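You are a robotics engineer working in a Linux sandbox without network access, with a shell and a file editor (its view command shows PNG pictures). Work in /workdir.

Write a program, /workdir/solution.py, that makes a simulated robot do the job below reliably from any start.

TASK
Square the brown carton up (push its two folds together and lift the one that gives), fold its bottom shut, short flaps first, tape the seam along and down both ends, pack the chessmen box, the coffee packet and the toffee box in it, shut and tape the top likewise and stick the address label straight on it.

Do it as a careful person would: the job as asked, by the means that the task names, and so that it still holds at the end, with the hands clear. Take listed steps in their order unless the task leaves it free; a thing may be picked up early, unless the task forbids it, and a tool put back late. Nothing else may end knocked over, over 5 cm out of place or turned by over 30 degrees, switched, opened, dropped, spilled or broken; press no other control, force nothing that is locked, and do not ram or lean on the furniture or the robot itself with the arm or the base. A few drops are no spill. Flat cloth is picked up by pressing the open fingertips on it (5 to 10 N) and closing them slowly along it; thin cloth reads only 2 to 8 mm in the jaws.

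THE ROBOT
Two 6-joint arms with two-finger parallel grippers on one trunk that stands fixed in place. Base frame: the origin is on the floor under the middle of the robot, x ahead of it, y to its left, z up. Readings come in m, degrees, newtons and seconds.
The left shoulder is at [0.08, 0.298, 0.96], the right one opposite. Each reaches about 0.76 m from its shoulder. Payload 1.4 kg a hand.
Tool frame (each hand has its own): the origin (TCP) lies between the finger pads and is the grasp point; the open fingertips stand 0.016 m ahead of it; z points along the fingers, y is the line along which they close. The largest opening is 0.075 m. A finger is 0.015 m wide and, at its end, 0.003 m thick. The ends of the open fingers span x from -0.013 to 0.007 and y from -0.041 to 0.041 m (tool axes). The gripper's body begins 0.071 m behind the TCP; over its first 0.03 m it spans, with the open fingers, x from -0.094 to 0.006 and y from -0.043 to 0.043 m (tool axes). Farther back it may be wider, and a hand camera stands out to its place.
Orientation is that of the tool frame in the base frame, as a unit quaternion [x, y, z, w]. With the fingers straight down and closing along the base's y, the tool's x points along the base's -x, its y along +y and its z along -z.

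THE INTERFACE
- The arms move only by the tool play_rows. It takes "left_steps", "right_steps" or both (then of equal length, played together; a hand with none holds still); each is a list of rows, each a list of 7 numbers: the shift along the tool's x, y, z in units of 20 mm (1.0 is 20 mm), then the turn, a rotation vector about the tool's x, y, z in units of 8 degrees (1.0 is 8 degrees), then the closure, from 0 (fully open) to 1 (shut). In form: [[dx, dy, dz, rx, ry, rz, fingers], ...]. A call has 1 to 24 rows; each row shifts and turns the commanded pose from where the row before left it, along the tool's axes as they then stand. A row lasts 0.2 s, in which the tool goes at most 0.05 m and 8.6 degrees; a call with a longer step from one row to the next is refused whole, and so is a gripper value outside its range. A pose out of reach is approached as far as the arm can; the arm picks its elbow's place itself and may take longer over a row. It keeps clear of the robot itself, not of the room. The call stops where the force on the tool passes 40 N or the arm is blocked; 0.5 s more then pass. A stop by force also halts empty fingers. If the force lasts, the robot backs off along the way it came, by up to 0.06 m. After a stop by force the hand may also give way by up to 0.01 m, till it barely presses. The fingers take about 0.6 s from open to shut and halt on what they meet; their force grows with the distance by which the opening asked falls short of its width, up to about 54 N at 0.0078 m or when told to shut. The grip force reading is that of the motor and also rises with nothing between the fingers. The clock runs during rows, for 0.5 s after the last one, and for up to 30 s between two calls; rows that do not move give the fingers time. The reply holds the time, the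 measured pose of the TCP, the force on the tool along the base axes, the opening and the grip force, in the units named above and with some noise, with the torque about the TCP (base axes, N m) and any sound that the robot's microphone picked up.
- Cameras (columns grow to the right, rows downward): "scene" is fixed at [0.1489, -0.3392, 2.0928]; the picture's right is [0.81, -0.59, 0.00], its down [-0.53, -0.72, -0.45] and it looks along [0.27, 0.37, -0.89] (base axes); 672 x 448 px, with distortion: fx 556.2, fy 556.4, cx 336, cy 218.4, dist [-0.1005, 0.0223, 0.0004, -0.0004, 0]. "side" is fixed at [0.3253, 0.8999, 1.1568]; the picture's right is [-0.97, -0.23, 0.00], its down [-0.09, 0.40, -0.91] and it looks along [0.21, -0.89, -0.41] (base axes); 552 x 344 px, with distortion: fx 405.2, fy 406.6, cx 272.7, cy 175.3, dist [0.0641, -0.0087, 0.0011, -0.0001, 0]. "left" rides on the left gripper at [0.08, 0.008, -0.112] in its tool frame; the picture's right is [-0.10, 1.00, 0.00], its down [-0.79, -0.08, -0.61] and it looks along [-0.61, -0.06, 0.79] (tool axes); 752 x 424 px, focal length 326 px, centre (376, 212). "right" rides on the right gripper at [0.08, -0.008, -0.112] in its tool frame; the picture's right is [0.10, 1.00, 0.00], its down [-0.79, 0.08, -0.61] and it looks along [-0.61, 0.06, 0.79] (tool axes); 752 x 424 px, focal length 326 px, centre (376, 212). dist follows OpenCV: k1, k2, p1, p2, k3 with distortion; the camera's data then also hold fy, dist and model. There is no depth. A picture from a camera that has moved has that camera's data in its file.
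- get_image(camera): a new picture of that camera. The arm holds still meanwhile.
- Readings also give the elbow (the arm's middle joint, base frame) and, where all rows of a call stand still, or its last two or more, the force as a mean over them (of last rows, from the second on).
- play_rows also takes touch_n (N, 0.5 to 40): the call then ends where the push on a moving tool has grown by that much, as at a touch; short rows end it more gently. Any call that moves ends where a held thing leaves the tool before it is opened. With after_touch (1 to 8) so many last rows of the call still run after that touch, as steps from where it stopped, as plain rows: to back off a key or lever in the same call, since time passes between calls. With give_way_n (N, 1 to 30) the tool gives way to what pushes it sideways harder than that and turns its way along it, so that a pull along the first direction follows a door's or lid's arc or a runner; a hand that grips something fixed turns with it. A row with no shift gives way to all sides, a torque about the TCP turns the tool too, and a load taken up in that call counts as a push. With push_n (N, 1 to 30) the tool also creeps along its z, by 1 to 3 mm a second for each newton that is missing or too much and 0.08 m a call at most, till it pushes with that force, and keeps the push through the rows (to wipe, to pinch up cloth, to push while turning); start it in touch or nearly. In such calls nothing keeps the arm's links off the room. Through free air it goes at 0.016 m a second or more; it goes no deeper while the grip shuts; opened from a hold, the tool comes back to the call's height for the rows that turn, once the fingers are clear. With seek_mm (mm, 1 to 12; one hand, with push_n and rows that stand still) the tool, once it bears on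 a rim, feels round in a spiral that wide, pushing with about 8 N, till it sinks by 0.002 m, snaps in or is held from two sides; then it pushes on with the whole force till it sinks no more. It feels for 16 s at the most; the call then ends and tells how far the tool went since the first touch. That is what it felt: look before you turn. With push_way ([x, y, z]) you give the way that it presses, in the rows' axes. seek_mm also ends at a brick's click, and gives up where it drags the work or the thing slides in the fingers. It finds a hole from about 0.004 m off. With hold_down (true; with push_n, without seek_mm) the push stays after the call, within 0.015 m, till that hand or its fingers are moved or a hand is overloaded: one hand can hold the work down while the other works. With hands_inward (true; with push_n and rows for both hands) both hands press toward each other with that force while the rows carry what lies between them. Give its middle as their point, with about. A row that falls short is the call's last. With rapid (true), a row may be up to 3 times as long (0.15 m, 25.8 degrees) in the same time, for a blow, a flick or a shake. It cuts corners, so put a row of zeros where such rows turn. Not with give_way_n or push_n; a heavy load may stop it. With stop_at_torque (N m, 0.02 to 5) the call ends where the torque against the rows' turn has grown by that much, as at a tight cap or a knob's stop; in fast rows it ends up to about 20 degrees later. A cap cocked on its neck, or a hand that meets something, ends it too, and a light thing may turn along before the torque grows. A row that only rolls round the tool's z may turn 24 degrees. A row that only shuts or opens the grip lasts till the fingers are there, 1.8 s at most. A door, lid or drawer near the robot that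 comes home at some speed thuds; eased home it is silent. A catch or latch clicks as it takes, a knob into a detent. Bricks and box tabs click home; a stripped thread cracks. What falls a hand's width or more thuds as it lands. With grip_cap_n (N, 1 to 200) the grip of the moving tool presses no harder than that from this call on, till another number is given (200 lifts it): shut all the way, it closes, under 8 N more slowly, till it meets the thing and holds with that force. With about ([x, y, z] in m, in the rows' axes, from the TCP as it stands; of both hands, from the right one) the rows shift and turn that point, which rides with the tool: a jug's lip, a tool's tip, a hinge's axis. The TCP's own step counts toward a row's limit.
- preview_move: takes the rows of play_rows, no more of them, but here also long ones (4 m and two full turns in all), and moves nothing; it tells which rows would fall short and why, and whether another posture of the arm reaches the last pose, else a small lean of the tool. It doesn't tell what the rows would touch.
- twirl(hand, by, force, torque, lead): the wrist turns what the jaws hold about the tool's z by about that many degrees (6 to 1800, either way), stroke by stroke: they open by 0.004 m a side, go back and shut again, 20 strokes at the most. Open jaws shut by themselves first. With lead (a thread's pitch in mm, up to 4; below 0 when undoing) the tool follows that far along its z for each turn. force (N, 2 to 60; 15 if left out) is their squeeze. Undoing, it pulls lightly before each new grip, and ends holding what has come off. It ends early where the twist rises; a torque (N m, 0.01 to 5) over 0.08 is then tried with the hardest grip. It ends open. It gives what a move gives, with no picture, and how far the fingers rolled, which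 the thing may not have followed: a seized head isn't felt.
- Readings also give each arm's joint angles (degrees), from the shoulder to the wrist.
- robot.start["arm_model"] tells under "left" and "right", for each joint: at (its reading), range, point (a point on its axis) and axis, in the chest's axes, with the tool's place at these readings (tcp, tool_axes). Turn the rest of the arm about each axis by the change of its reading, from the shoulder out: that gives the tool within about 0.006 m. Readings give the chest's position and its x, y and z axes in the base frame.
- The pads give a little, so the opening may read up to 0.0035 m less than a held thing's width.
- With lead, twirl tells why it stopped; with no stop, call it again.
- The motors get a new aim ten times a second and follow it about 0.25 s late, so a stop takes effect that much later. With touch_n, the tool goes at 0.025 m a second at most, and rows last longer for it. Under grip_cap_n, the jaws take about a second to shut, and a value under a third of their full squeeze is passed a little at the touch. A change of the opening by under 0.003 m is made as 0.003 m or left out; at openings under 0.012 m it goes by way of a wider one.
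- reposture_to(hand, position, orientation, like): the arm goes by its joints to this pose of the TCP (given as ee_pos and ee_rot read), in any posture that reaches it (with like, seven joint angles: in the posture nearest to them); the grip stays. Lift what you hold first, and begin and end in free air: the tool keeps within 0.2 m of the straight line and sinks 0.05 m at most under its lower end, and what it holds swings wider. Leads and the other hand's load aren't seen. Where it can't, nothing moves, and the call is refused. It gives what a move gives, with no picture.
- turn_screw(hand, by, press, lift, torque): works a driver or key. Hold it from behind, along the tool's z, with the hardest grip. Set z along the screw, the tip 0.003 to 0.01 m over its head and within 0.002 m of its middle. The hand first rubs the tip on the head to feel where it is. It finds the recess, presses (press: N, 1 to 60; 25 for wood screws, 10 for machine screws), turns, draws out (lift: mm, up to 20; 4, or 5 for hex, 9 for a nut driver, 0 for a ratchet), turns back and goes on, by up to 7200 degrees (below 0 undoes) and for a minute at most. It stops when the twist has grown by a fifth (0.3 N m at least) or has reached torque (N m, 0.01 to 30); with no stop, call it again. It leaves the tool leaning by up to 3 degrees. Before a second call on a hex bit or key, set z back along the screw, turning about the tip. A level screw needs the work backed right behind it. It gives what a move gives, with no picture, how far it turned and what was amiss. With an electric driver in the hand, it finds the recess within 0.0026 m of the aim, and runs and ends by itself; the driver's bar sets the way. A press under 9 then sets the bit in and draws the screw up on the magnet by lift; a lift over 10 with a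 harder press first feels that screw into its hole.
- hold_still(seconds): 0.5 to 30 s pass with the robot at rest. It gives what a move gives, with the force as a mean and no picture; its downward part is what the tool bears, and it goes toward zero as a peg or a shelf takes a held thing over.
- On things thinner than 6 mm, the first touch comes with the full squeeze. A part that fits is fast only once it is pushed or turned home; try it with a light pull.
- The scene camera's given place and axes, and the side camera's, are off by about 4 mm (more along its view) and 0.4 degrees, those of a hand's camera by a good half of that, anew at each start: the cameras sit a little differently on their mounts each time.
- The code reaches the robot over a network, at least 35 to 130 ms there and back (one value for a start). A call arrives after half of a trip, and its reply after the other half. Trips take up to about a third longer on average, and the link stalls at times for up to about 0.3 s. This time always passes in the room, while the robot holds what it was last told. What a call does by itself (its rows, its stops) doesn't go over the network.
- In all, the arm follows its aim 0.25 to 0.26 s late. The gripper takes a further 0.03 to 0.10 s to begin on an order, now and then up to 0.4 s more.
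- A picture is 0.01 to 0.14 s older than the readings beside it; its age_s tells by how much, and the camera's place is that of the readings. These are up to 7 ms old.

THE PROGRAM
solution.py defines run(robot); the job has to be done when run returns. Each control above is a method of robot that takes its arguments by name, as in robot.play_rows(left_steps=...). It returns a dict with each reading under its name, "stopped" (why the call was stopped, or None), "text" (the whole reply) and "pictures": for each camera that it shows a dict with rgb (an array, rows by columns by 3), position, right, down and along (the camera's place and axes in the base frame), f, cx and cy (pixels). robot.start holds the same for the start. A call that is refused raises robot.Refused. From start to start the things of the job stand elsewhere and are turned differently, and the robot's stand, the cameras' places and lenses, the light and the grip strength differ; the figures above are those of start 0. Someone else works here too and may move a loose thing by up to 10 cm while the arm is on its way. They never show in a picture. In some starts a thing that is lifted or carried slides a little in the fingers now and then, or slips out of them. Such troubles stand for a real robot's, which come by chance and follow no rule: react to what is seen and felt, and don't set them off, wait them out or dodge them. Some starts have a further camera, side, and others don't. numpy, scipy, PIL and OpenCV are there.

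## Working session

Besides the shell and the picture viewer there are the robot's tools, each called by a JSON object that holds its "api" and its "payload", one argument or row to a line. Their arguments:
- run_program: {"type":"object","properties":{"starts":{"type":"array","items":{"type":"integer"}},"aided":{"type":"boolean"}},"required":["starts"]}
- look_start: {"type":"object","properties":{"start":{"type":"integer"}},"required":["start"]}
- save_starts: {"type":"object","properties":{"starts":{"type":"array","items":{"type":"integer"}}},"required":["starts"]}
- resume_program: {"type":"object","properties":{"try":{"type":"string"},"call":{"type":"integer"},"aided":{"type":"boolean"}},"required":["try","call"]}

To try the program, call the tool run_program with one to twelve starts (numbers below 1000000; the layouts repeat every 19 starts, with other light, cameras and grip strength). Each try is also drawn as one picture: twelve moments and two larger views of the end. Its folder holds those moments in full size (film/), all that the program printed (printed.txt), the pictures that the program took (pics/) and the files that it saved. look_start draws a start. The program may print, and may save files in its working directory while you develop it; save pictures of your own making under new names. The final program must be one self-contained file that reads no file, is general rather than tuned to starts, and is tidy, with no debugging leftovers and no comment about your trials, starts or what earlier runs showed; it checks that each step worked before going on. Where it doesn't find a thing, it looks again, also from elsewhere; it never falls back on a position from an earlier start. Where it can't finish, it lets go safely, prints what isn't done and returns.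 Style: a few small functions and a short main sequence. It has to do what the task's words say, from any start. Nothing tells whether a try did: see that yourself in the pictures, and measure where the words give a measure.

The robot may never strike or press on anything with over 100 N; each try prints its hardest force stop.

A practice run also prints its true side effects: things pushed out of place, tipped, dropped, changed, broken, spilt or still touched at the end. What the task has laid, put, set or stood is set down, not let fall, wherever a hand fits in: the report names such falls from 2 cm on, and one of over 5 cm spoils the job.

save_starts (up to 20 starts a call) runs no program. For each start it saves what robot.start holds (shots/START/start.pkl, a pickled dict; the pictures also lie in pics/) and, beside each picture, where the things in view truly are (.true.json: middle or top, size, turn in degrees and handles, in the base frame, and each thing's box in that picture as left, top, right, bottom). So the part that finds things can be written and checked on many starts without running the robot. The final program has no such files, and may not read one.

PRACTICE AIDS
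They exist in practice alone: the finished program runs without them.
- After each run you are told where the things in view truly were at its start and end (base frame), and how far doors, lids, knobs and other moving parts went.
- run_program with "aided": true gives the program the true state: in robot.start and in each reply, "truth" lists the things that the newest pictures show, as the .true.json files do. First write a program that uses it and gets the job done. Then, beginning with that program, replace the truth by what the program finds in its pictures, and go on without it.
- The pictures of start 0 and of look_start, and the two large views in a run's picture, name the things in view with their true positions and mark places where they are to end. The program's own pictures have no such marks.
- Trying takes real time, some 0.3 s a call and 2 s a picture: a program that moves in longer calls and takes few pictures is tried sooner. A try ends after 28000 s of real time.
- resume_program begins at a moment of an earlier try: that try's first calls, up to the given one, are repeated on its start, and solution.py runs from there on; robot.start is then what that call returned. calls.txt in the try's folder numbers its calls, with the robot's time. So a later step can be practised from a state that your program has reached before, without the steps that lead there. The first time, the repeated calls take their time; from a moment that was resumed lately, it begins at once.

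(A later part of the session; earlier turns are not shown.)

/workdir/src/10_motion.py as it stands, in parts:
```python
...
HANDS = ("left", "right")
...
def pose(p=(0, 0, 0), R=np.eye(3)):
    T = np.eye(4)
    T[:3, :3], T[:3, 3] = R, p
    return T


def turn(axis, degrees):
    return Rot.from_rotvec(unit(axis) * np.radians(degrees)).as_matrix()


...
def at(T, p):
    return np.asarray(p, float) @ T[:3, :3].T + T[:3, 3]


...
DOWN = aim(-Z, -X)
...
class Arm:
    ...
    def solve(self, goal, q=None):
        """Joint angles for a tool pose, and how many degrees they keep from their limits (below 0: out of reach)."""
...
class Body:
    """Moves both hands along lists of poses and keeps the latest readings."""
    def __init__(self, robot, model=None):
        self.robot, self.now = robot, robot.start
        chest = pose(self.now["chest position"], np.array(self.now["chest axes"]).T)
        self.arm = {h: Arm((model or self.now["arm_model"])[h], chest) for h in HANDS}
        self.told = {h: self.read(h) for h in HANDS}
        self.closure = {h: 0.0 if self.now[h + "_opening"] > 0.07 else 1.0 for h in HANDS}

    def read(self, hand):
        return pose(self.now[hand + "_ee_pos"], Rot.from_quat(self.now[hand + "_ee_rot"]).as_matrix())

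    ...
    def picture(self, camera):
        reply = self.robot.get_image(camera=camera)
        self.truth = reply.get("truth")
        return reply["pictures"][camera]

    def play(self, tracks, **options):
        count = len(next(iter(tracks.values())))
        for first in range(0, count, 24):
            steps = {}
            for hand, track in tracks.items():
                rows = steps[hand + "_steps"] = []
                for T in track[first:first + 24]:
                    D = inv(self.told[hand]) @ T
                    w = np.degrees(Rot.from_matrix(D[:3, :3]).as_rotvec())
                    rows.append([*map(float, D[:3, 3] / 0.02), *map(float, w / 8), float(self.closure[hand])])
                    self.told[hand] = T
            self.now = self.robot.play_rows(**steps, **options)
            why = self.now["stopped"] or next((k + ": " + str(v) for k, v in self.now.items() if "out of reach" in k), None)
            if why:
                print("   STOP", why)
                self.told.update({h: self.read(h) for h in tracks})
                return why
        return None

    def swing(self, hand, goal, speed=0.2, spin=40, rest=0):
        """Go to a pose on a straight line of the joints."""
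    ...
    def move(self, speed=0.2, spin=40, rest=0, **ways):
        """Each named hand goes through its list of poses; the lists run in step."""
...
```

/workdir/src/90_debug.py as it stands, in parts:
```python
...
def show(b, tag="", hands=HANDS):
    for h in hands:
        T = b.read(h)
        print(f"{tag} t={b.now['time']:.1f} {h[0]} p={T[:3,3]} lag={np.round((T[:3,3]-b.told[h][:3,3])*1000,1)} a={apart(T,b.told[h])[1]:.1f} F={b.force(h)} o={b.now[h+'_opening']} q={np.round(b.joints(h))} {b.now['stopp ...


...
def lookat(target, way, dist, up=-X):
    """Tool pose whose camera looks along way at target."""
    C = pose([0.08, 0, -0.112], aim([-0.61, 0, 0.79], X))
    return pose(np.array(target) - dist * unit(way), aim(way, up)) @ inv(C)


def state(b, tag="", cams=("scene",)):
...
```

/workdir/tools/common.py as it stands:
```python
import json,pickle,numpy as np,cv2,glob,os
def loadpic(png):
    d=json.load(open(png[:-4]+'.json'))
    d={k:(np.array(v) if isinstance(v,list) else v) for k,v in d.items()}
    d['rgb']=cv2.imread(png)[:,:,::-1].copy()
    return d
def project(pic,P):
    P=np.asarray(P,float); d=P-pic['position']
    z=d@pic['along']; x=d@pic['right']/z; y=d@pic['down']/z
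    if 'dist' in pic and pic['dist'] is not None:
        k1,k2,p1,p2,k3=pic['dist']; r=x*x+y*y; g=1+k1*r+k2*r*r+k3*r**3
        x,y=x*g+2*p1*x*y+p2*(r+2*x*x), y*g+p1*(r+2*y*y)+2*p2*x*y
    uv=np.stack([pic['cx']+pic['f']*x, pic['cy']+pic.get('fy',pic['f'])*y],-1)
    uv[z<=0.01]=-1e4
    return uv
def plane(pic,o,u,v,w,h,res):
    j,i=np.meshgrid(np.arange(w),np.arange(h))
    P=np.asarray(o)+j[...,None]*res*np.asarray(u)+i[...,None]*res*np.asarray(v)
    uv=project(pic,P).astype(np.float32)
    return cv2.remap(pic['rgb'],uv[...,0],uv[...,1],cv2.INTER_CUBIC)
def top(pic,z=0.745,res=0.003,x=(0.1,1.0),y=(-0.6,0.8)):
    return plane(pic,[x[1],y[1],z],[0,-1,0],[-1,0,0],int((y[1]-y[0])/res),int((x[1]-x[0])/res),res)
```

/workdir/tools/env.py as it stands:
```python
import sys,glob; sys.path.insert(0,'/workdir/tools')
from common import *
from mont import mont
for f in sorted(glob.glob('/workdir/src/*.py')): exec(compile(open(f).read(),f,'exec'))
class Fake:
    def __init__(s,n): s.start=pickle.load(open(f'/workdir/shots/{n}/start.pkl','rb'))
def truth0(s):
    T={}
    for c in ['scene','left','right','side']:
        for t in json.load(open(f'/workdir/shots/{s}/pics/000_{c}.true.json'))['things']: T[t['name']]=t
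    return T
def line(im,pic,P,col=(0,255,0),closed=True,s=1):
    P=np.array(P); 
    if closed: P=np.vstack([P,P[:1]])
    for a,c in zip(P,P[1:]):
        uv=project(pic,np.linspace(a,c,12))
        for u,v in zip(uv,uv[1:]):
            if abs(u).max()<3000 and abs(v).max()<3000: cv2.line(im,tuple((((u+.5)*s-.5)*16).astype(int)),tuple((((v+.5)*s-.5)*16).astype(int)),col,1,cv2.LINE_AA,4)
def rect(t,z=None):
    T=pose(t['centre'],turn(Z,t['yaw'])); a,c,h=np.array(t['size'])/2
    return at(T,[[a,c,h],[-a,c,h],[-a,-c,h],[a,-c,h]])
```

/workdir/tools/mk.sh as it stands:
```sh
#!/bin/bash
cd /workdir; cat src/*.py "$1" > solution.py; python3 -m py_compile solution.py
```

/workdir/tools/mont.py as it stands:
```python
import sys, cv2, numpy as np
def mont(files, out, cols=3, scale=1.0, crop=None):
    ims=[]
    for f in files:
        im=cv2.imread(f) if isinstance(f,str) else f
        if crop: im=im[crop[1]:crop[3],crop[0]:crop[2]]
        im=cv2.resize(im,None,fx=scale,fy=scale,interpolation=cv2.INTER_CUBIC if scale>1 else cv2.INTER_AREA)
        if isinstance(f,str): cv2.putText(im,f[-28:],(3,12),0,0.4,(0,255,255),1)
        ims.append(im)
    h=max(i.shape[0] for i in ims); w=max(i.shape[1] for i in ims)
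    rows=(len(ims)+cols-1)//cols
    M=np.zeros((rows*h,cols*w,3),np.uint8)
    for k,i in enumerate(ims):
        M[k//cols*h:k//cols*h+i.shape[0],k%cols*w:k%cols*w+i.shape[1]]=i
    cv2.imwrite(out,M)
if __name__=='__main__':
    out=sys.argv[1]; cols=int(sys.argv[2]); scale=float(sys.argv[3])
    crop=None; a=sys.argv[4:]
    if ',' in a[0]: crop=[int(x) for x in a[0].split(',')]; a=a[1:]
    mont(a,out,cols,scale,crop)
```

```bash
cd /workdir; head -27 runs/004*/printed.txt | cut -c1-170;  python3 tools/mont.py v/a.png 3 0.9 $(ls runs/004*/pics/*left.png | tail -3) $(ls runs/004*/pics/*side.png | sed -n '2p;3p;5p')
```

```text
 t=7.6 l p=[0.402  0.185  1.0002] lag=[0.5 0.  0.1] a=0.4 F=[-2.4  0.3 -0.8] o=0.0749 q=[  9.  12.  88.  69.  56. -72.] 
 t=7.6 r p=[0.4194 0.0003 0.8319] lag=[-0.6  0.3  1.9] a=0.3 F=[-3.9 -1.5 -0.5] o=0.0749 q=[37. 61. 46. 73. 90. 36.] 
 t=11.1 l p=[0.4021 0.185  1.0003] lag=[0.6 0.  0.2] a=0.5 F=[-1.7 -0.1 -0.9] o=0.0749 q=[  9.  12.  88.  69.  56. -72.] 
 t=11.1 r p=[ 0.4204 -0.0005  0.8306] lag=[ 0.4 -0.5  0.6] a=0.1 F=[-7.2 -7.3 -0.2] o=0.0749 q=[ 44.  59.  50.  71.  90. -46.] 
 t=12.8 l p=[0.4021 0.1849 1.0003] lag=[ 0.6 -0.1  0.2] a=0.5 F=[-1.4 -0.1 -1.5] o=0.0749 q=[  9.  12.  88.  69.  56. -72.] 
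 t=12.8 r p=[ 0.4201 -0.0006  0.8298] lag=[ 0.1 -0.6 -0.2] a=0.2 F=[-1.3 -2.  -0.2] o=0.0 q=[ 44.  59.  50.  70.  90. -46.] 
   STOP stopped in row 8 (left hand): the force on the tool changed by as much as was asked; the commanded pose now lies on the row's line, as far along as the tool got
touch t=22.0 l p=[0.4244 0.3192 0.755 ] lag=[0. 0. 0.] a=0.0 F=[2.1 0.  1.2] o=0.0 q=[-3. 45. 96. 39. 90. -3.] stopped in row 8 (left hand): the force on the tool changed
   STOP stopped in row 7 (right hand): the force on the tool changed by as much as was asked; the commanded pose now lies on the row's line, as far along as the tool got
touch t=24.1 r p=[ 0.4248 -0.0896  0.7579] lag=[0. 0. 0.] a=0.0 F=[-1.   0.7  0. ] o=0.0 q=[27. 54. 76. 49. 90. 27.] stopped in row 7 (right hand): the force on the tool 
0 t=25.3 l p=[0.4247 0.3056 0.7556] lag=[-0.3  1.6 -0.4] a=0.7 F=[-1.2  0.4  0.2] o=0.0 q=[-1. 45. 96. 39. 90. -1.] 
0 t=25.3 r p=[ 0.4266 -0.0736  0.76  ] lag=[1.6 0.4 1.1] a=0.4 F=[-3.1 -2.6  1. ] o=0.0 q=[29. 56. 73. 51. 90. 29.] 
0 t=25 C=[0.425, 0.19, 0.742] y=-90.0 t=0 fbf=0 lbf=0 rbf=-0 btf=0 ftf=0 ltf=0 rtf=-0 bw=178 lw=2 rw=2
0 t=26.1 l p=[0.4247 0.3056 0.7557] lag=[-0.3  1.6 -0.3] a=0.7 F=[-1.8  0.5 -1.1] o=0.0 q=[-1. 45. 96. 39. 90. -1.] 
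0 t=26.1 r p=[ 0.4258 -0.0705  0.7606] lag=[0.8 0.5 1.7] a=0.4 F=[-5.8 -4.1  1.4] o=0.0 q=[29. 56. 72. 51. 90. 29.] 
0 t=26 C=[0.425, 0.19, 0.742] y=-90.0 t=0 fbf=0 lbf=0 rbf=-0 btf=0 ftf=0 ltf=0 rtf=-0 bw=178 lw=2 rw=2
0 t=26 C=[0.425, 0.19, 0.742] y=-90.0 t=0 fbf=0 lbf=0 rbf=-0 btf=0 ftf=0 ltf=0 rtf=-0 bw=178 lw=2 rw=2
4 t=27.0 l p=[0.4248 0.3056 0.7557] lag=[-0.2  1.6 -0.3] a=0.7 F=[-1.6  0.1 -0.2] o=0.0 q=[-1. 45. 96. 39. 90. -1.] 
4 t=27.0 r p=[ 0.425  -0.0706  0.7684] lag=[ 0.   0.  -0.1] a=0.3 F=[ 4.3  2.  -1.6] o=0.0 q=[29. 55. 72. 52. 90. 29.] 
4 t=27 C=[0.425, 0.19, 0.742] y=-90.0 t=0 fbf=0 lbf=0 rbf=-0 btf=0 ftf=0 ltf=0 rtf=-0 bw=178 lw=2 rw=2
4 t=27 C=[0.425, 0.19, 0.742] y=-90.0 t=0 fbf=0 lbf=0 rbf=-0 btf=0 ftf=0 ltf=0 rtf=-0 bw=178 lw=2 rw=2
10 t=28.1 l p=[0.4248 0.3056 0.7557] lag=[-0.2  1.6 -0.3] a=0.7 F=[-1.6  0.8  0.1] o=0.0 q=[-1. 45. 96. 39. 90. -1.] 
10 t=28.1 r p=[ 0.4249 -0.0689  0.7829] lag=[-0.1 -0.2  0.2] a=0.2 F=[ 4.5  1.4 -1.4] o=0.0 q=[30. 54. 71. 55. 90. 29.] 
10 t=28 C=[0.425, 0.19, 0.742] y=-90.0 t=0 fbf=0 lbf=0 rbf=-0 btf=0 ftf=0 ltf=0 rtf=-0 bw=178 lw=2 rw=2
10 t=28 C=[0.425, 0.19, 0.742] y=-90.0 t=0 fbf=0 lbf=0 rbf=-0 btf=0 ftf=0 ltf=0 rtf=-0 bw=178 lw=2 rw=2
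20 t=29.4 l p=[0.4249 0.3055 0.7557] lag=[-0.1  1.5 -0.3] a=0.7 F=[-0.7  0.4  0. ] o=0.0 q=[-1. 45. 96. 39. 90. -1.] 
20 t=29.4 r p=[ 0.4253 -0.0621  0.8058] lag=[ 0.3 -0.4  0. ] a=0.2 F=[ 6.7  2.8 -1.8] o=0.0 q=[30. 53. 67. 60. 90. 30.] 
```

View /workdir/v/a.png

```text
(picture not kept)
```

```bash
cd /workdir; python3 - <<'E'
s=open('src/10_motion.py').read()
s=s.replace('print("   STOP", why)','print("   STOP", why[:150].replace("the force on the tool changed by as much as was asked; the commanded pose now lies on the row\'s line, as far along as", "touch"))')
open('src/10_motion.py','w').write(s)
s=open('src/90_debug.py').read()
s=s.replace(" {b.now['stopped'] or ''}","")
open('src/90_debug.py','w').write(s)
E
cat > exp/e2.py <<'E'
def tip(p,R): return pose(np.array(p)-0.016*R[:,2],R)
def run(robot):
    b=Body(robot)
    b.swing('left',pose((0.36,0.18,0.86),DOWN))
    T=lookat((0.38,0.18,0.96),(0.3,1,0.1),0.33,-Z); print(b.arm['right'].solve(T))
    b.swing('right',pose((0,0,0.07))@T); b.swing('right',T)
    for yaw,cl in ((-17,0),(73,0),(73,1),(-107,1),(-107,0)):
        b.closure['left']=cl
        b.swing('left',pose((0.36,0.18,0.80),turn(Z,yaw)@DOWN),rest=2); b.picture('right'); print('POSE',b.read('left').tolist())
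    b.closure.update(left=1,right=1)
    RR=turn(X,15)@turn(Y,-10)@DOWN
    b.swing('left',tip((0.425,0.32,0.8),DOWN)); b.swing('right',tip((0.425,-0.09,0.8),RR))
    b.move(left=tip((0.425,0.32,0.755),DOWN),right=tip((0.425,-0.09,0.755),RR))
    for h in HANDS:
        b.move(**{h:pose((0,0,-0.03))@b.told[h]},touch_n=5,speed=0.02); show(b,'touch',[h])
        b.move(**{h:pose((0,0,0.001))@b.told[h]})
    b.move(left=pose((0,-0.02,0))@b.told['left'],speed=0.03)
    b.move(right=pose((0,0.05,0))@b.told['right'],speed=0.02,touch_n=8); show(b,'sq'); state(b,'sq',('side',))
    L=at(b.told['left'],(0,0,0.016)); Rr=at(b.told['right'],(0,0,0.016))
    def poses(th,sq=0):
        a=np.radians(th); tl=np.clip(th-55,0,65)
        return dict(left=tip(L+(0,0,0.004*tl/60),turn(X,-tl)@DOWN), right=tip(Rr+(0,0.15-0.15*np.cos(a)+sq,0.15*np.sin(a)-0.01*min(th/90,1)),RR))
    for th in (0,4,10,20,35,50,70,90):
        b.move(**poses(th,0.003),speed=0.05); show(b,str(th)); state(b,str(th),()); 
        if th in (20,50,90): state(b,str(th),('side','right'))
    b.move(right=pose((0,-0.05,0))@b.told['right'],speed=0.05); state(b,'rel',())
    b.move(right=pose((0,-0.1,0))@b.told['right'],speed=0.05); state(b,'rel',())
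    robot.hold_still(seconds=10); state(b,'rel',('side','scene'))
E
tools/mk.sh exp/e2.py
```

```text
(no output)
```

{"api": "run_program", "payload": {
  "starts": [16],
  "aided": true
}}

```text
start 16: the program ran to its end; ended at 63 s after 43 calls; force stops 0; side effects: none; picture: runs/005_start16/film.png
truly, at the start (base frame, m): brown carton middle [0.425, 0.19, 0.742], turned -90.0 degrees; chessmen box middle [0.528, -0.234, 0.761], turned 90.0 degrees; brown carton inside top [0.38, 0.19, 0.818], turned -90.0 degrees; coffee packet middle [0.655, -0.317, 0.76], turned -19.0 degrees; toffee box middle [0.601, 0.009, 0.757], turned 64.0 degrees; address label middle [0.355, -0.255, 0.815], turned -90.0 degrees; brown carton front bottom flap middle [0.336, 0.19, 0.742], turned to 0.0 degrees (shut 90.0, open 0.0); brown carton back bottom flap middle [0.336, 0.04, 0.751], turned to 0.0 degrees (shut 90.0, open 0.0); brown carton left bottom flap middle [0.34, 0.225, 0.748], turned to 0.0 degrees (shut 90.0, open 0.0); brown carton right bottom flap middle [0.34, 0.005, 0.744], turned to -0.0 degrees (shut 90.0, open 0.0); brown carton back wall middle [0.425, 0.04, 0.751], turned to 178.0 degrees (shut 90.0, open 0.0); brown carton left wall middle [0.425, 0.225, 0.748], turned to 2.0 degrees (shut 90.0, open 0.0); brown carton right wall middle [0.425, 0.005, 0.744], turned to 2.0 degrees (shut 90.0, open 0.0); brown carton front top flap middle [0.514, 0.19, 0.742], turned to 0.0 degrees (shut 90.0, open 0.0); brown carton back top flap middle [0.514, 0.04, 0.751], turned to 0.0 degrees (shut 90.0, open 0.0); brown carton left top flap middle [0.51, 0.225, 0.748], turned to 0.0 degrees (shut 90.0, open 0.0)
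truly, at the end (base frame, m): brown carton middle [0.425, 0.191, 0.742], turned -90.0 degrees; chessmen box middle [0.528, -0.234, 0.761], turned 90.0 degrees; brown carton inside top [0.381, 0.191, 0.818], turned -90.0 degrees; coffee packet middle [0.655, -0.317, 0.76], turned -19.0 degrees; toffee box middle [0.601, 0.009, 0.757], turned 64.0 degrees; address label middle [0.355, -0.255, 0.815], turned -90.0 degrees; brown carton left wall middle [0.425, 0.226, 0.748], turned to 2.0 degrees (shut 90.0, open 0.0); brown carton left top flap middle [0.51, 0.226, 0.748], turned to 0.0 degrees (shut 90.0, open 0.0); brown carton left bottom flap middle [0.34, 0.226, 0.748], turned to 0.0 degrees (shut 90.0, open 0.0); brown carton front top flap middle [0.514, 0.191, 0.742], turned to 0.0 degrees (shut 90.0, open 0.0); brown carton front bottom flap middle [0.336, 0.191, 0.742], turned to 0.0 degrees (shut 90.0, open 0.0); red tape gun middle [0.504, 0.439, 0.769], turned 10.0 degrees; brown carton right wall middle [0.425, 0.006, 0.744], turned to 2.0 degrees (shut 90.0, open 0.0); brown carton back wall middle [0.425, 0.041, 0.751], turned to 178.0 degrees (shut 90.0, open 0.0); brown carton right top flap middle [0.51, 0.006, 0.744], turned to -0.0 degrees (shut 90.0, open 0.0); brown carton back bottom flap middle [0.336, 0.041, 0.751], turned to 0.0 degrees (shut 90.0, open 0.0)
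truly, parts that move: brown carton front bottom flap turns from 90 (shut) to 0 (open) degrees: 0 at the start, 0 to 0 on the way, 0 at the end; brown carton back bottom flap turns from 90 (shut) to 0 (open) degrees: 0 at the start, 0 to 0 on the way, 0 at the end; brown carton left bottom flap turns from 90 (shut) to 0 (open) degrees: 0 at the start, 0 to 0 on the way, 0 at the end; brown carton right bottom flap turns from 90 (shut) to 0 (open) degrees: -0 at the start, -0 to -0 on the way, -0 at the end; brown carton back wall turns from 90 (shut) to 0 (open) degrees: 178 at the start, 178 to 178 on the way, 178 at the end; brown carton left wall turns from 90 (shut) to 0 (open) degrees: 2 at the start, 2 to 2 on the way, 2 at the end; brown carton right wall turns from 90 (shut) to 0 (open) degrees: 2 at the start, 2 to 2 on the way, 2 at the end; brown carton front top flap turns from 90 (shut) to 0 (open) degrees: 0 at the start, 0 to 0 on the way, 0 at the end
0. 45. 95. 40. 91. -0.]
10 t=39.9 r p=[ 0.4229 -0.0631  0.7885] lag=[ 0.5  0.1 -0.2] a=0.5 F=[ 0.5  0.4 -2.5] o=0.0 q=[27. 40. 97. 27. 81. 30.]
10 t=40 C=[0.425, 0.192, 0.742] y=-90.0 t=0 bbf=0 fbf=0 lbf=0 btf=0 ftf=0 ltf=0 bw=178 lw=2
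20 t=41.1 l p=[0.4251 0.3032 0.7552] lag=[ 0.2  2.9 -0.9] a=0.8 F=[-0.1  0.   0.2] o=0.0 q=[-0. 45. 95. 40. 91. -0.]
20 t=41.1 r p=[ 0.4217 -0.0561  0.8127] lag=[-0.7  0.3 -0.2] a=0.6 F=[-4.3 -2.5 -1.3] o=0.0 q=[28. 38. 94. 32. 81. 30.]
20 t=41 C=[0.425, 0.192, 0.742] y=-90.0 t=0 bbf=0 fbf=0 lbf=0 btf=0 ftf=0 ltf=0 bw=178 lw=2
20 t=41 C=[0.425, 0.192, 0.742] y=-90.0 t=0 bbf=0 fbf=0 lbf=0 rbf=-0 btf=0 ftf=0 ltf=0 rtf=-0 bw=178 lw=2 rw=2
35 t=42.7 l p=[0.425  0.3031 0.7552] lag=[ 0.1  2.8 -0.9] a=0.8 F=[ 1.4 -0.9 -0.7] o=0.0 q=[-0. 45. 95. 40. 91. -0.]
35 t=42.7 r p=[ 0.4213 -0.0377  0.8459] lag=[-1.1  0.6 -0. ] a=0.8 F=[-0.6 -0.5 -1.7] o=0.0 q=[30. 36. 88. 38. 82. 32.]
35 t=43 C=[0.425, 0.192, 0.742] y=-90.0 t=0 bbf=0 fbf=0 lbf=0 rbf=-0 ftf=0 ltf=0 rtf=-0 bw=178 lw=2 rw=2
50 t=44.1 l p=[0.425  0.3031 0.7552] lag=[ 0.1  2.8 -0.9] a=0.8 F=[ 0.4  0.3 -0.3] o=0.0 q=[-0. 45. 95. 40. 91. -0.]
50 t=44.1 r p=[ 0.4212 -0.0114  0.8755] lag=[-1.2  0.5  2.4] a=0.8 F=[-6.5 -2.9 -0.3] o=0.0 q=[33. 37. 80. 45. 82. 35.]
50 t=44 C=[0.425, 0.192, 0.742] y=-90.0 t=0 bbf=0 fbf=0 lbf=0 rbf=-0 ftf=0 ltf=0 rtf=-0 bw=178 lw=2 rw=2
50 t=44 C=[0.425, 0.192, 0.742] y=-90.0 t=0 bbf=0 fbf=0 lbf=0 rbf=-0 btf=0 ftf=0 ltf=0 rtf=-0 bw=178 lw=2 rw=2
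70 t=46.1 l p=[0.4253 0.3067 0.7561] lag=[ 0.4  2.2 -0.5] a=0.8 F=[-2.4 -0.9 -0.7] o=0.0 q=[-7. 46. 94. 41. 76. -7.]
70 t=46.1 r p=[0.4219 0.0335 0.9   ] lag=[-0.5  0.3  3. ] a=0.9 F=[-1.1 -1.9  1.1] o=0.0 q=[37. 42. 66. 54. 84. 40.]
70 t=46 C=[0.425, 0.191, 0.742] y=-90.0 t=0 bbf=0 fbf=0 lbf=0 btf=0 ftf=0 ltf=0 bw=178 lw=2
90 t=47.9 l p=[0.4255 0.3118 0.755 ] lag=[ 0.6  2.3 -0.5] a=0.7 F=[-5.7 -1.2  1.3] o=0.0 q=[-14.  54.  87.  49.  57. -17.]
90 t=47.9 r p=[0.421  0.0845 0.9067] lag=[-1.4 -0.   2.9] a=0.9 F=[-9.  -8.4 -2.9] o=0.0 q=[42. 53. 46. 63. 85. 44.]
90 t=48 C=[0.425, 0.191, 0.742] y=-90.0 t=0 bbf=0 fbf=0 lbf=0 btf=0 ftf=0 ltf=0 bw=178 lw=2
90 t=48 C=[0.425, 0.191, 0.742] y=-90.0 t=0 bbf=0 fbf=0 lbf=0 btf=0 ftf=0 ltf=0 bw=178 lw=2
rel t=50 C=[0.425, 0.191, 0.742] y=-90.0 t=0 bbf=0 fbf=0 lbf=0 btf=0 ftf=0 ltf=0 bw=178 lw=2
rel t=52 C=[0.425, 0.191, 0.742] y=-90.0 t=0 bbf=0 fbf=0 lbf=0 btf=0 ftf=0 ltf=0 bw=178 lw=2
rel t=52 C=[0.425, 0.191, 0.742] y=-90.0 t=0 bbf=0 fbf=0 lbf=0 btf=0 ftf=0 ltf=0 bw=178 lw=2
```

```bash
cd /workdir; head -24 runs/005*/printed.txt | cut -c1-170;  python3 - <<'E'
exec(open('/workdir/tools/env.py').read())
P=[np.array(eval(l[5:])) for l in open(glob.glob('runs/005*/printed.txt')[0]) if l.startswith('POSE')]
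fs=sorted(glob.glob('runs/005*/pics/*right.png'))[1:]
ims=[]
for T,f in zip(P,fs):
    im=cv2.imread(f)[::-1,::-1][60:424,200:560]; im=(255*(im/255.)**0.6).astype(np.uint8); ims.append(cv2.resize(im,None,fx=1.8,fy=1.8,interpolation=cv2.INTER_CUBIC))
ims.append(cv2.resize(cv2.imread(sorted(glob.glob('runs/005*/pics/*side.png'))[1])[90:330,130:370],None,fx=2.7,fy=2.7))
mont(ims,'v/a.png',3)
E
```

```text
(array([ 38.5938,  -1.4888, 132.7019,  -3.7586,  61.1925, -20.2641]), np.float64(42.29807178655224))
POSE [[-0.9573420689006534, 0.2889521021292945, 0.0016869463769174512, 0.36], [0.28894809988403497, 0.9573420689006534, -0.002271274184817683, 0.1809], [-0.00227127418481
POSE [[-0.29225331699408486, -0.9563138335195822, -0.007200730868185845, 0.3586], [-0.9563378226285268, 0.292263312456145, -0.00035383935693195307, 0.1799], [0.0024428909
POSE [[-0.29380258912631013, -0.9558631621926713, -0.002377769060180774, 0.3598], [-0.9558631621926713, 0.29379458316987855, 0.00321839448549721, 0.1797], [-0.00237776906
POSE [[0.2895857603559912, 0.95715207119822, 0.0, 0.3603], [0.95715207119822, -0.2895857603559912, 0.0, 0.1798], [0.0, 0.0, -1.0, 0.7997], [0.0, 0.0, 0.0, 1.0]]
POSE [[0.2949344715510516, 0.9555133919427533, -0.0027955874080668386, 0.3597], [0.9555173884937299, -0.2949344715510516, 0.0004216361280215176, 0.1803], [-0.000421636128
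   STOP stopped in row 7 (left hand): touch th
touch t=30.1 l p=[0.4249 0.3203 0.7551] lag=[0. 0. 0.] a=0.0 F=[-1.8  0.3  1.1] o=0.0 q=[-3. 45. 95. 40. 90. -3.]
   STOP stopped in row 4 (right hand): touch t
touch t=32.3 r p=[ 0.4216 -0.093   0.7631] lag=[0. 0. 0.] a=0.0 F=[ 1.4  0.5 -0.5] o=0.0 q=[ 23.  41. 102.  21.  80.  26.]
   STOP stopped in row 10 (right hand): touch 
sq t=37.0 l p=[0.4249 0.3026 0.7551] lag=[ 0.   2.3 -1. ] a=0.6 F=[0.2 0.6 1.4] o=0.0 q=[ 0. 45. 95. 40. 91. -0.]
sq t=37.0 r p=[ 0.4223 -0.0684  0.7638] lag=[0. 0. 0.] a=0.0 F=[ 1.8  0.6 -0.3] o=0.0 q=[27. 43. 98. 23. 82. 29.]
sq t=37 C=[0.425, 0.191, 0.742] y=-90.0 t=0 bbf=0 fbf=0 lbf=0 btf=0 ftf=0 ltf=0 bw=178 lw=2
0 t=38.0 l p=[0.4254 0.3032 0.7554] lag=[ 0.5  2.9 -0.7] a=0.6 F=[ 4.1  0.9 -0.9] o=0.0 q=[-0. 45. 95. 40. 91. -0.]
0 t=38.0 r p=[ 0.4215 -0.0668  0.7642] lag=[-0.9 -1.3  0.4] a=0.2 F=[-2.3 -1.2  1.4] o=0.0 q=[27. 43. 98. 23. 82. 29.]
0 t=38 C=[0.425, 0.192, 0.742] y=-90.0 t=0 bbf=0 fbf=0 lbf=0 btf=0 ftf=0 ltf=0 bw=178 lw=2
4 t=38.9 l p=[0.4251 0.3031 0.7552] lag=[ 0.2  2.8 -0.9] a=0.8 F=[ 2.1 -0.6 -0.8] o=0.0 q=[-0. 45. 95. 40. 91. -0.]
4 t=38.9 r p=[ 0.4226 -0.0656  0.7728] lag=[ 0.2 -0.5 -1. ] a=0.3 F=[ 0.  -0.5 -0.9] o=0.0 q=[27. 42. 98. 24. 81. 29.]
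4 t=39 C=[0.425, 0.192, 0.742] y=-90.0 t=0 bbf=0 fbf=0 lbf=0 btf=0 ftf=0 ltf=0 bw=178 lw=2
10 t=39.9 l p=[0.4251 0.3031 0.7552] lag=[ 0.2  2.8 -0.9] a=0.8 F=[ 1.2 -0.1 -1.9] o=0.0 q=[-0. 45. 95. 40. 91. -0.]
10 t=39.9 r p=[ 0.4229 -0.0631  0.7885] lag=[ 0.5  0.1 -0.2] a=0.5 F=[ 0.5  0.4 -2.5] o=0.0 q=[27. 40. 97. 27. 81. 30.]
10 t=40 C=[0.425, 0.192, 0.742] y=-90.0 t=0 bbf=0 fbf=0 lbf=0 btf=0 ftf=0 ltf=0 bw=178 lw=2
20 t=41.1 l p=[0.4251 0.3032 0.7552] lag=[ 0.2  2.9 -0.9] a=0.8 F=[-0.1  0.   0.2] o=0.0 q=[-0. 45. 95. 40. 91. -0.]
```

View /workdir/v/a.png

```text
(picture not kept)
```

```bash
cd /workdir; python3 - <<'E'
import pickle
m=pickle.load(open('shots/16/start.pkl','rb'))['arm_model']
open('src/91_model.py','w').write('MODEL = '+repr(m)+'\n')
E
cat runs/005*/calls.txt | sed -n 18,26p
cat > exp/e2.py <<'E'
def tip(p,R): return pose(np.array(p)-0.016*R[:,2],R)
def run(robot):
    print(robot.start.keys())
    b=Body(robot,MODEL)
    RR=turn(X,15)@turn(Y,-10)@DOWN
    for i in range(3):
        b.move(right=pose((0,0,-0.0015))@b.told['right']); show(b,'dn',['right'])
    b.move(right=pose((0,0,0.002))@b.told['right'])
    for i in range(5):
        b.move(right=pose((0,0.002,0))@b.told['right'],left=pose((0,-0.002,0))@b.told['left']); show(b,'sq'); state(b,'',())
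    L=at(b.told['left'],(0,0,0.016)); Rr=at(b.told['right'],(0,0,0.016))
    def poses(th,sq=0):
        a=np.radians(th); tl=np.clip(th-55,0,65)
        return dict(left=tip(L+(0,0,0.004*tl/60),turn(X,-tl)@DOWN), right=tip(Rr+(0,0.15-0.15*np.cos(a)+sq,0.15*np.sin(a)-0.01*min(th/90,1)),RR))
    for th in (2,4,10,20,35,50,70,90):
        b.move(**poses(th),speed=0.05); show(b,str(th)); state(b,str(th),()); 
        if th in (20,50,90): state(b,str(th),('side',))
    b.move(right=pose((0,-0.05,0))@b.told['right'],speed=0.05); state(b,'rel',())
    b.move(right=pose((0,-0.1,0))@b.told['right'],speed=0.05); state(b,'rel',())
    robot.hold_still(seconds=10); state(b,'rel',('side','scene'))
    print(' '*3000)
E
tools/mk.sh exp/e2.py
```

```text
18 30.1 s play_rows
19 30.9 s play_rows
20 32.3 s play_rows
21 33.1 s play_rows
22 34.5 s play_rows
23 37.0 s play_rows
24 37.0 s get_image
25 38.0 s play_rows
26 38.9 s play_rows
```

{"api": "resume_program", "payload": {
  "try": "005_start16",
  "call": 23,
  "aided": true
}}

```text
start 16: the program ran to its end; ended at 69 s after 25 calls; force stops 0; side effects: parcel left is still touched; picture: runs/006_start16/film.png
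truly, at the start (base frame, m): brown carton middle [0.425, 0.19, 0.742], turned -90.0 degrees; chessmen box middle [0.528, -0.234, 0.761], turned 90.0 degrees; brown carton inside top [0.38, 0.19, 0.818], turned -90.0 degrees; coffee packet middle [0.655, -0.317, 0.76], turned -19.0 degrees; toffee box middle [0.601, 0.009, 0.757], turned 64.0 degrees; address label middle [0.355, -0.255, 0.815], turned -90.0 degrees; brown carton front bottom flap middle [0.336, 0.19, 0.742], turned to 0.0 degrees (shut 90.0, open 0.0); brown carton back bottom flap middle [0.336, 0.04, 0.751], turned to 0.0 degrees (shut 90.0, open 0.0); brown carton left bottom flap middle [0.34, 0.225, 0.748], turned to 0.0 degrees (shut 90.0, open 0.0); brown carton right bottom flap middle [0.34, 0.005, 0.744], turned to -0.0 degrees (shut 90.0, open 0.0); brown carton back wall middle [0.425, 0.04, 0.751], turned to 178.0 degrees (shut 90.0, open 0.0); brown carton left wall middle [0.425, 0.225, 0.748], turned to 2.0 degrees (shut 90.0, open 0.0); brown carton right wall middle [0.425, 0.005, 0.744], turned to 2.0 degrees (shut 90.0, open 0.0); brown carton front top flap middle [0.514, 0.19, 0.742], turned to 0.0 degrees (shut 90.0, open 0.0); brown carton back top flap middle [0.514, 0.04, 0.751], turned to 0.0 degrees (shut 90.0, open 0.0); brown carton left top flap middle [0.51, 0.225, 0.748], turned to 0.0 degrees (shut 90.0, open 0.0)
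truly, at the end (base frame, m): brown carton middle [0.429, 0.187, 0.742], turned -91.0 degrees; chessmen box middle [0.528, -0.234, 0.761], turned 90.0 degrees; brown carton inside top [0.385, 0.188, 0.819], turned -91.0 degrees; coffee packet middle [0.655, -0.317, 0.76], turned -19.0 degrees; toffee box middle [0.601, 0.009, 0.757], turned 64.0 degrees; address label middle [0.355, -0.255, 0.815], turned -90.0 degrees; brown carton left wall middle [0.43, 0.23, 0.777], turned to 24.7 degrees (shut 90.0, open 0.0); brown carton left bottom flap middle [0.345, 0.231, 0.777], turned to 0.0 degrees (shut 90.0, open 0.0); brown carton left top flap middle [0.515, 0.228, 0.777], turned to 0.0 degrees (shut 90.0, open 0.0); brown carton right wall middle [0.426, 0.008, 0.773], turned to 24.7 degrees (shut 90.0, open 0.0); brown carton back wall middle [0.427, 0.051, 0.808], turned to 155.3 degrees (shut 90.0, open 0.0); brown carton front bottom flap middle [0.34, 0.189, 0.743], turned to 0.8 degrees (shut 90.0, open 0.0); brown carton front top flap middle [0.518, 0.186, 0.742], turned to 0.3 degrees (shut 90.0, open 0.0); brown carton right bottom flap middle [0.341, 0.01, 0.773], turned to -0.0 degrees (shut 90.0, open 0.0); brown carton back bottom flap middle [0.338, 0.052, 0.808], turned to 0.0 degrees (shut 90.0, open 0.0); red tape gun middle [0.504, 0.439, 0.769], turned 10.0 degrees
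truly, parts that move: brown carton front bottom flap turns from 90 (shut) to 0 (open) degrees: 0 at the start, 0 to 0.8 on the way, 0.8 at the end; brown carton back bottom flap turns from 90 (shut) to 0 (open) degrees: 0 at the start, 0 to 0 on the way, 0 at the end; brown carton left bottom flap turns from 90 (shut) to 0 (open) degrees: 0 at the start, 0 to 0 on the way, 0 at the end; brown carton right bottom flap turns from 90 (shut) to 0 (open) degrees: -0 at the start, -0 to -0 on the way, -0 at the end; brown carton back wall turns from 90 (shut) to 0 (open) degrees: 178 at the start, 100 to 178 on the way, 155.3 at the end; brown carton left wall turns from 90 (shut) to 0 (open) degrees: 2 at the start, 2 to 80 on the way, 24.7 at the end; brown carton right wall turns from 90 (shut) to 0 (open) degrees: 2 at the start, 2 to 80 on the way, 24.7 at the end; brown carton front top flap turns from 90 (shut) to 0 (open) degrees: 0 at the start, 0 to 0.3 on the way, 0.3 at the end
```

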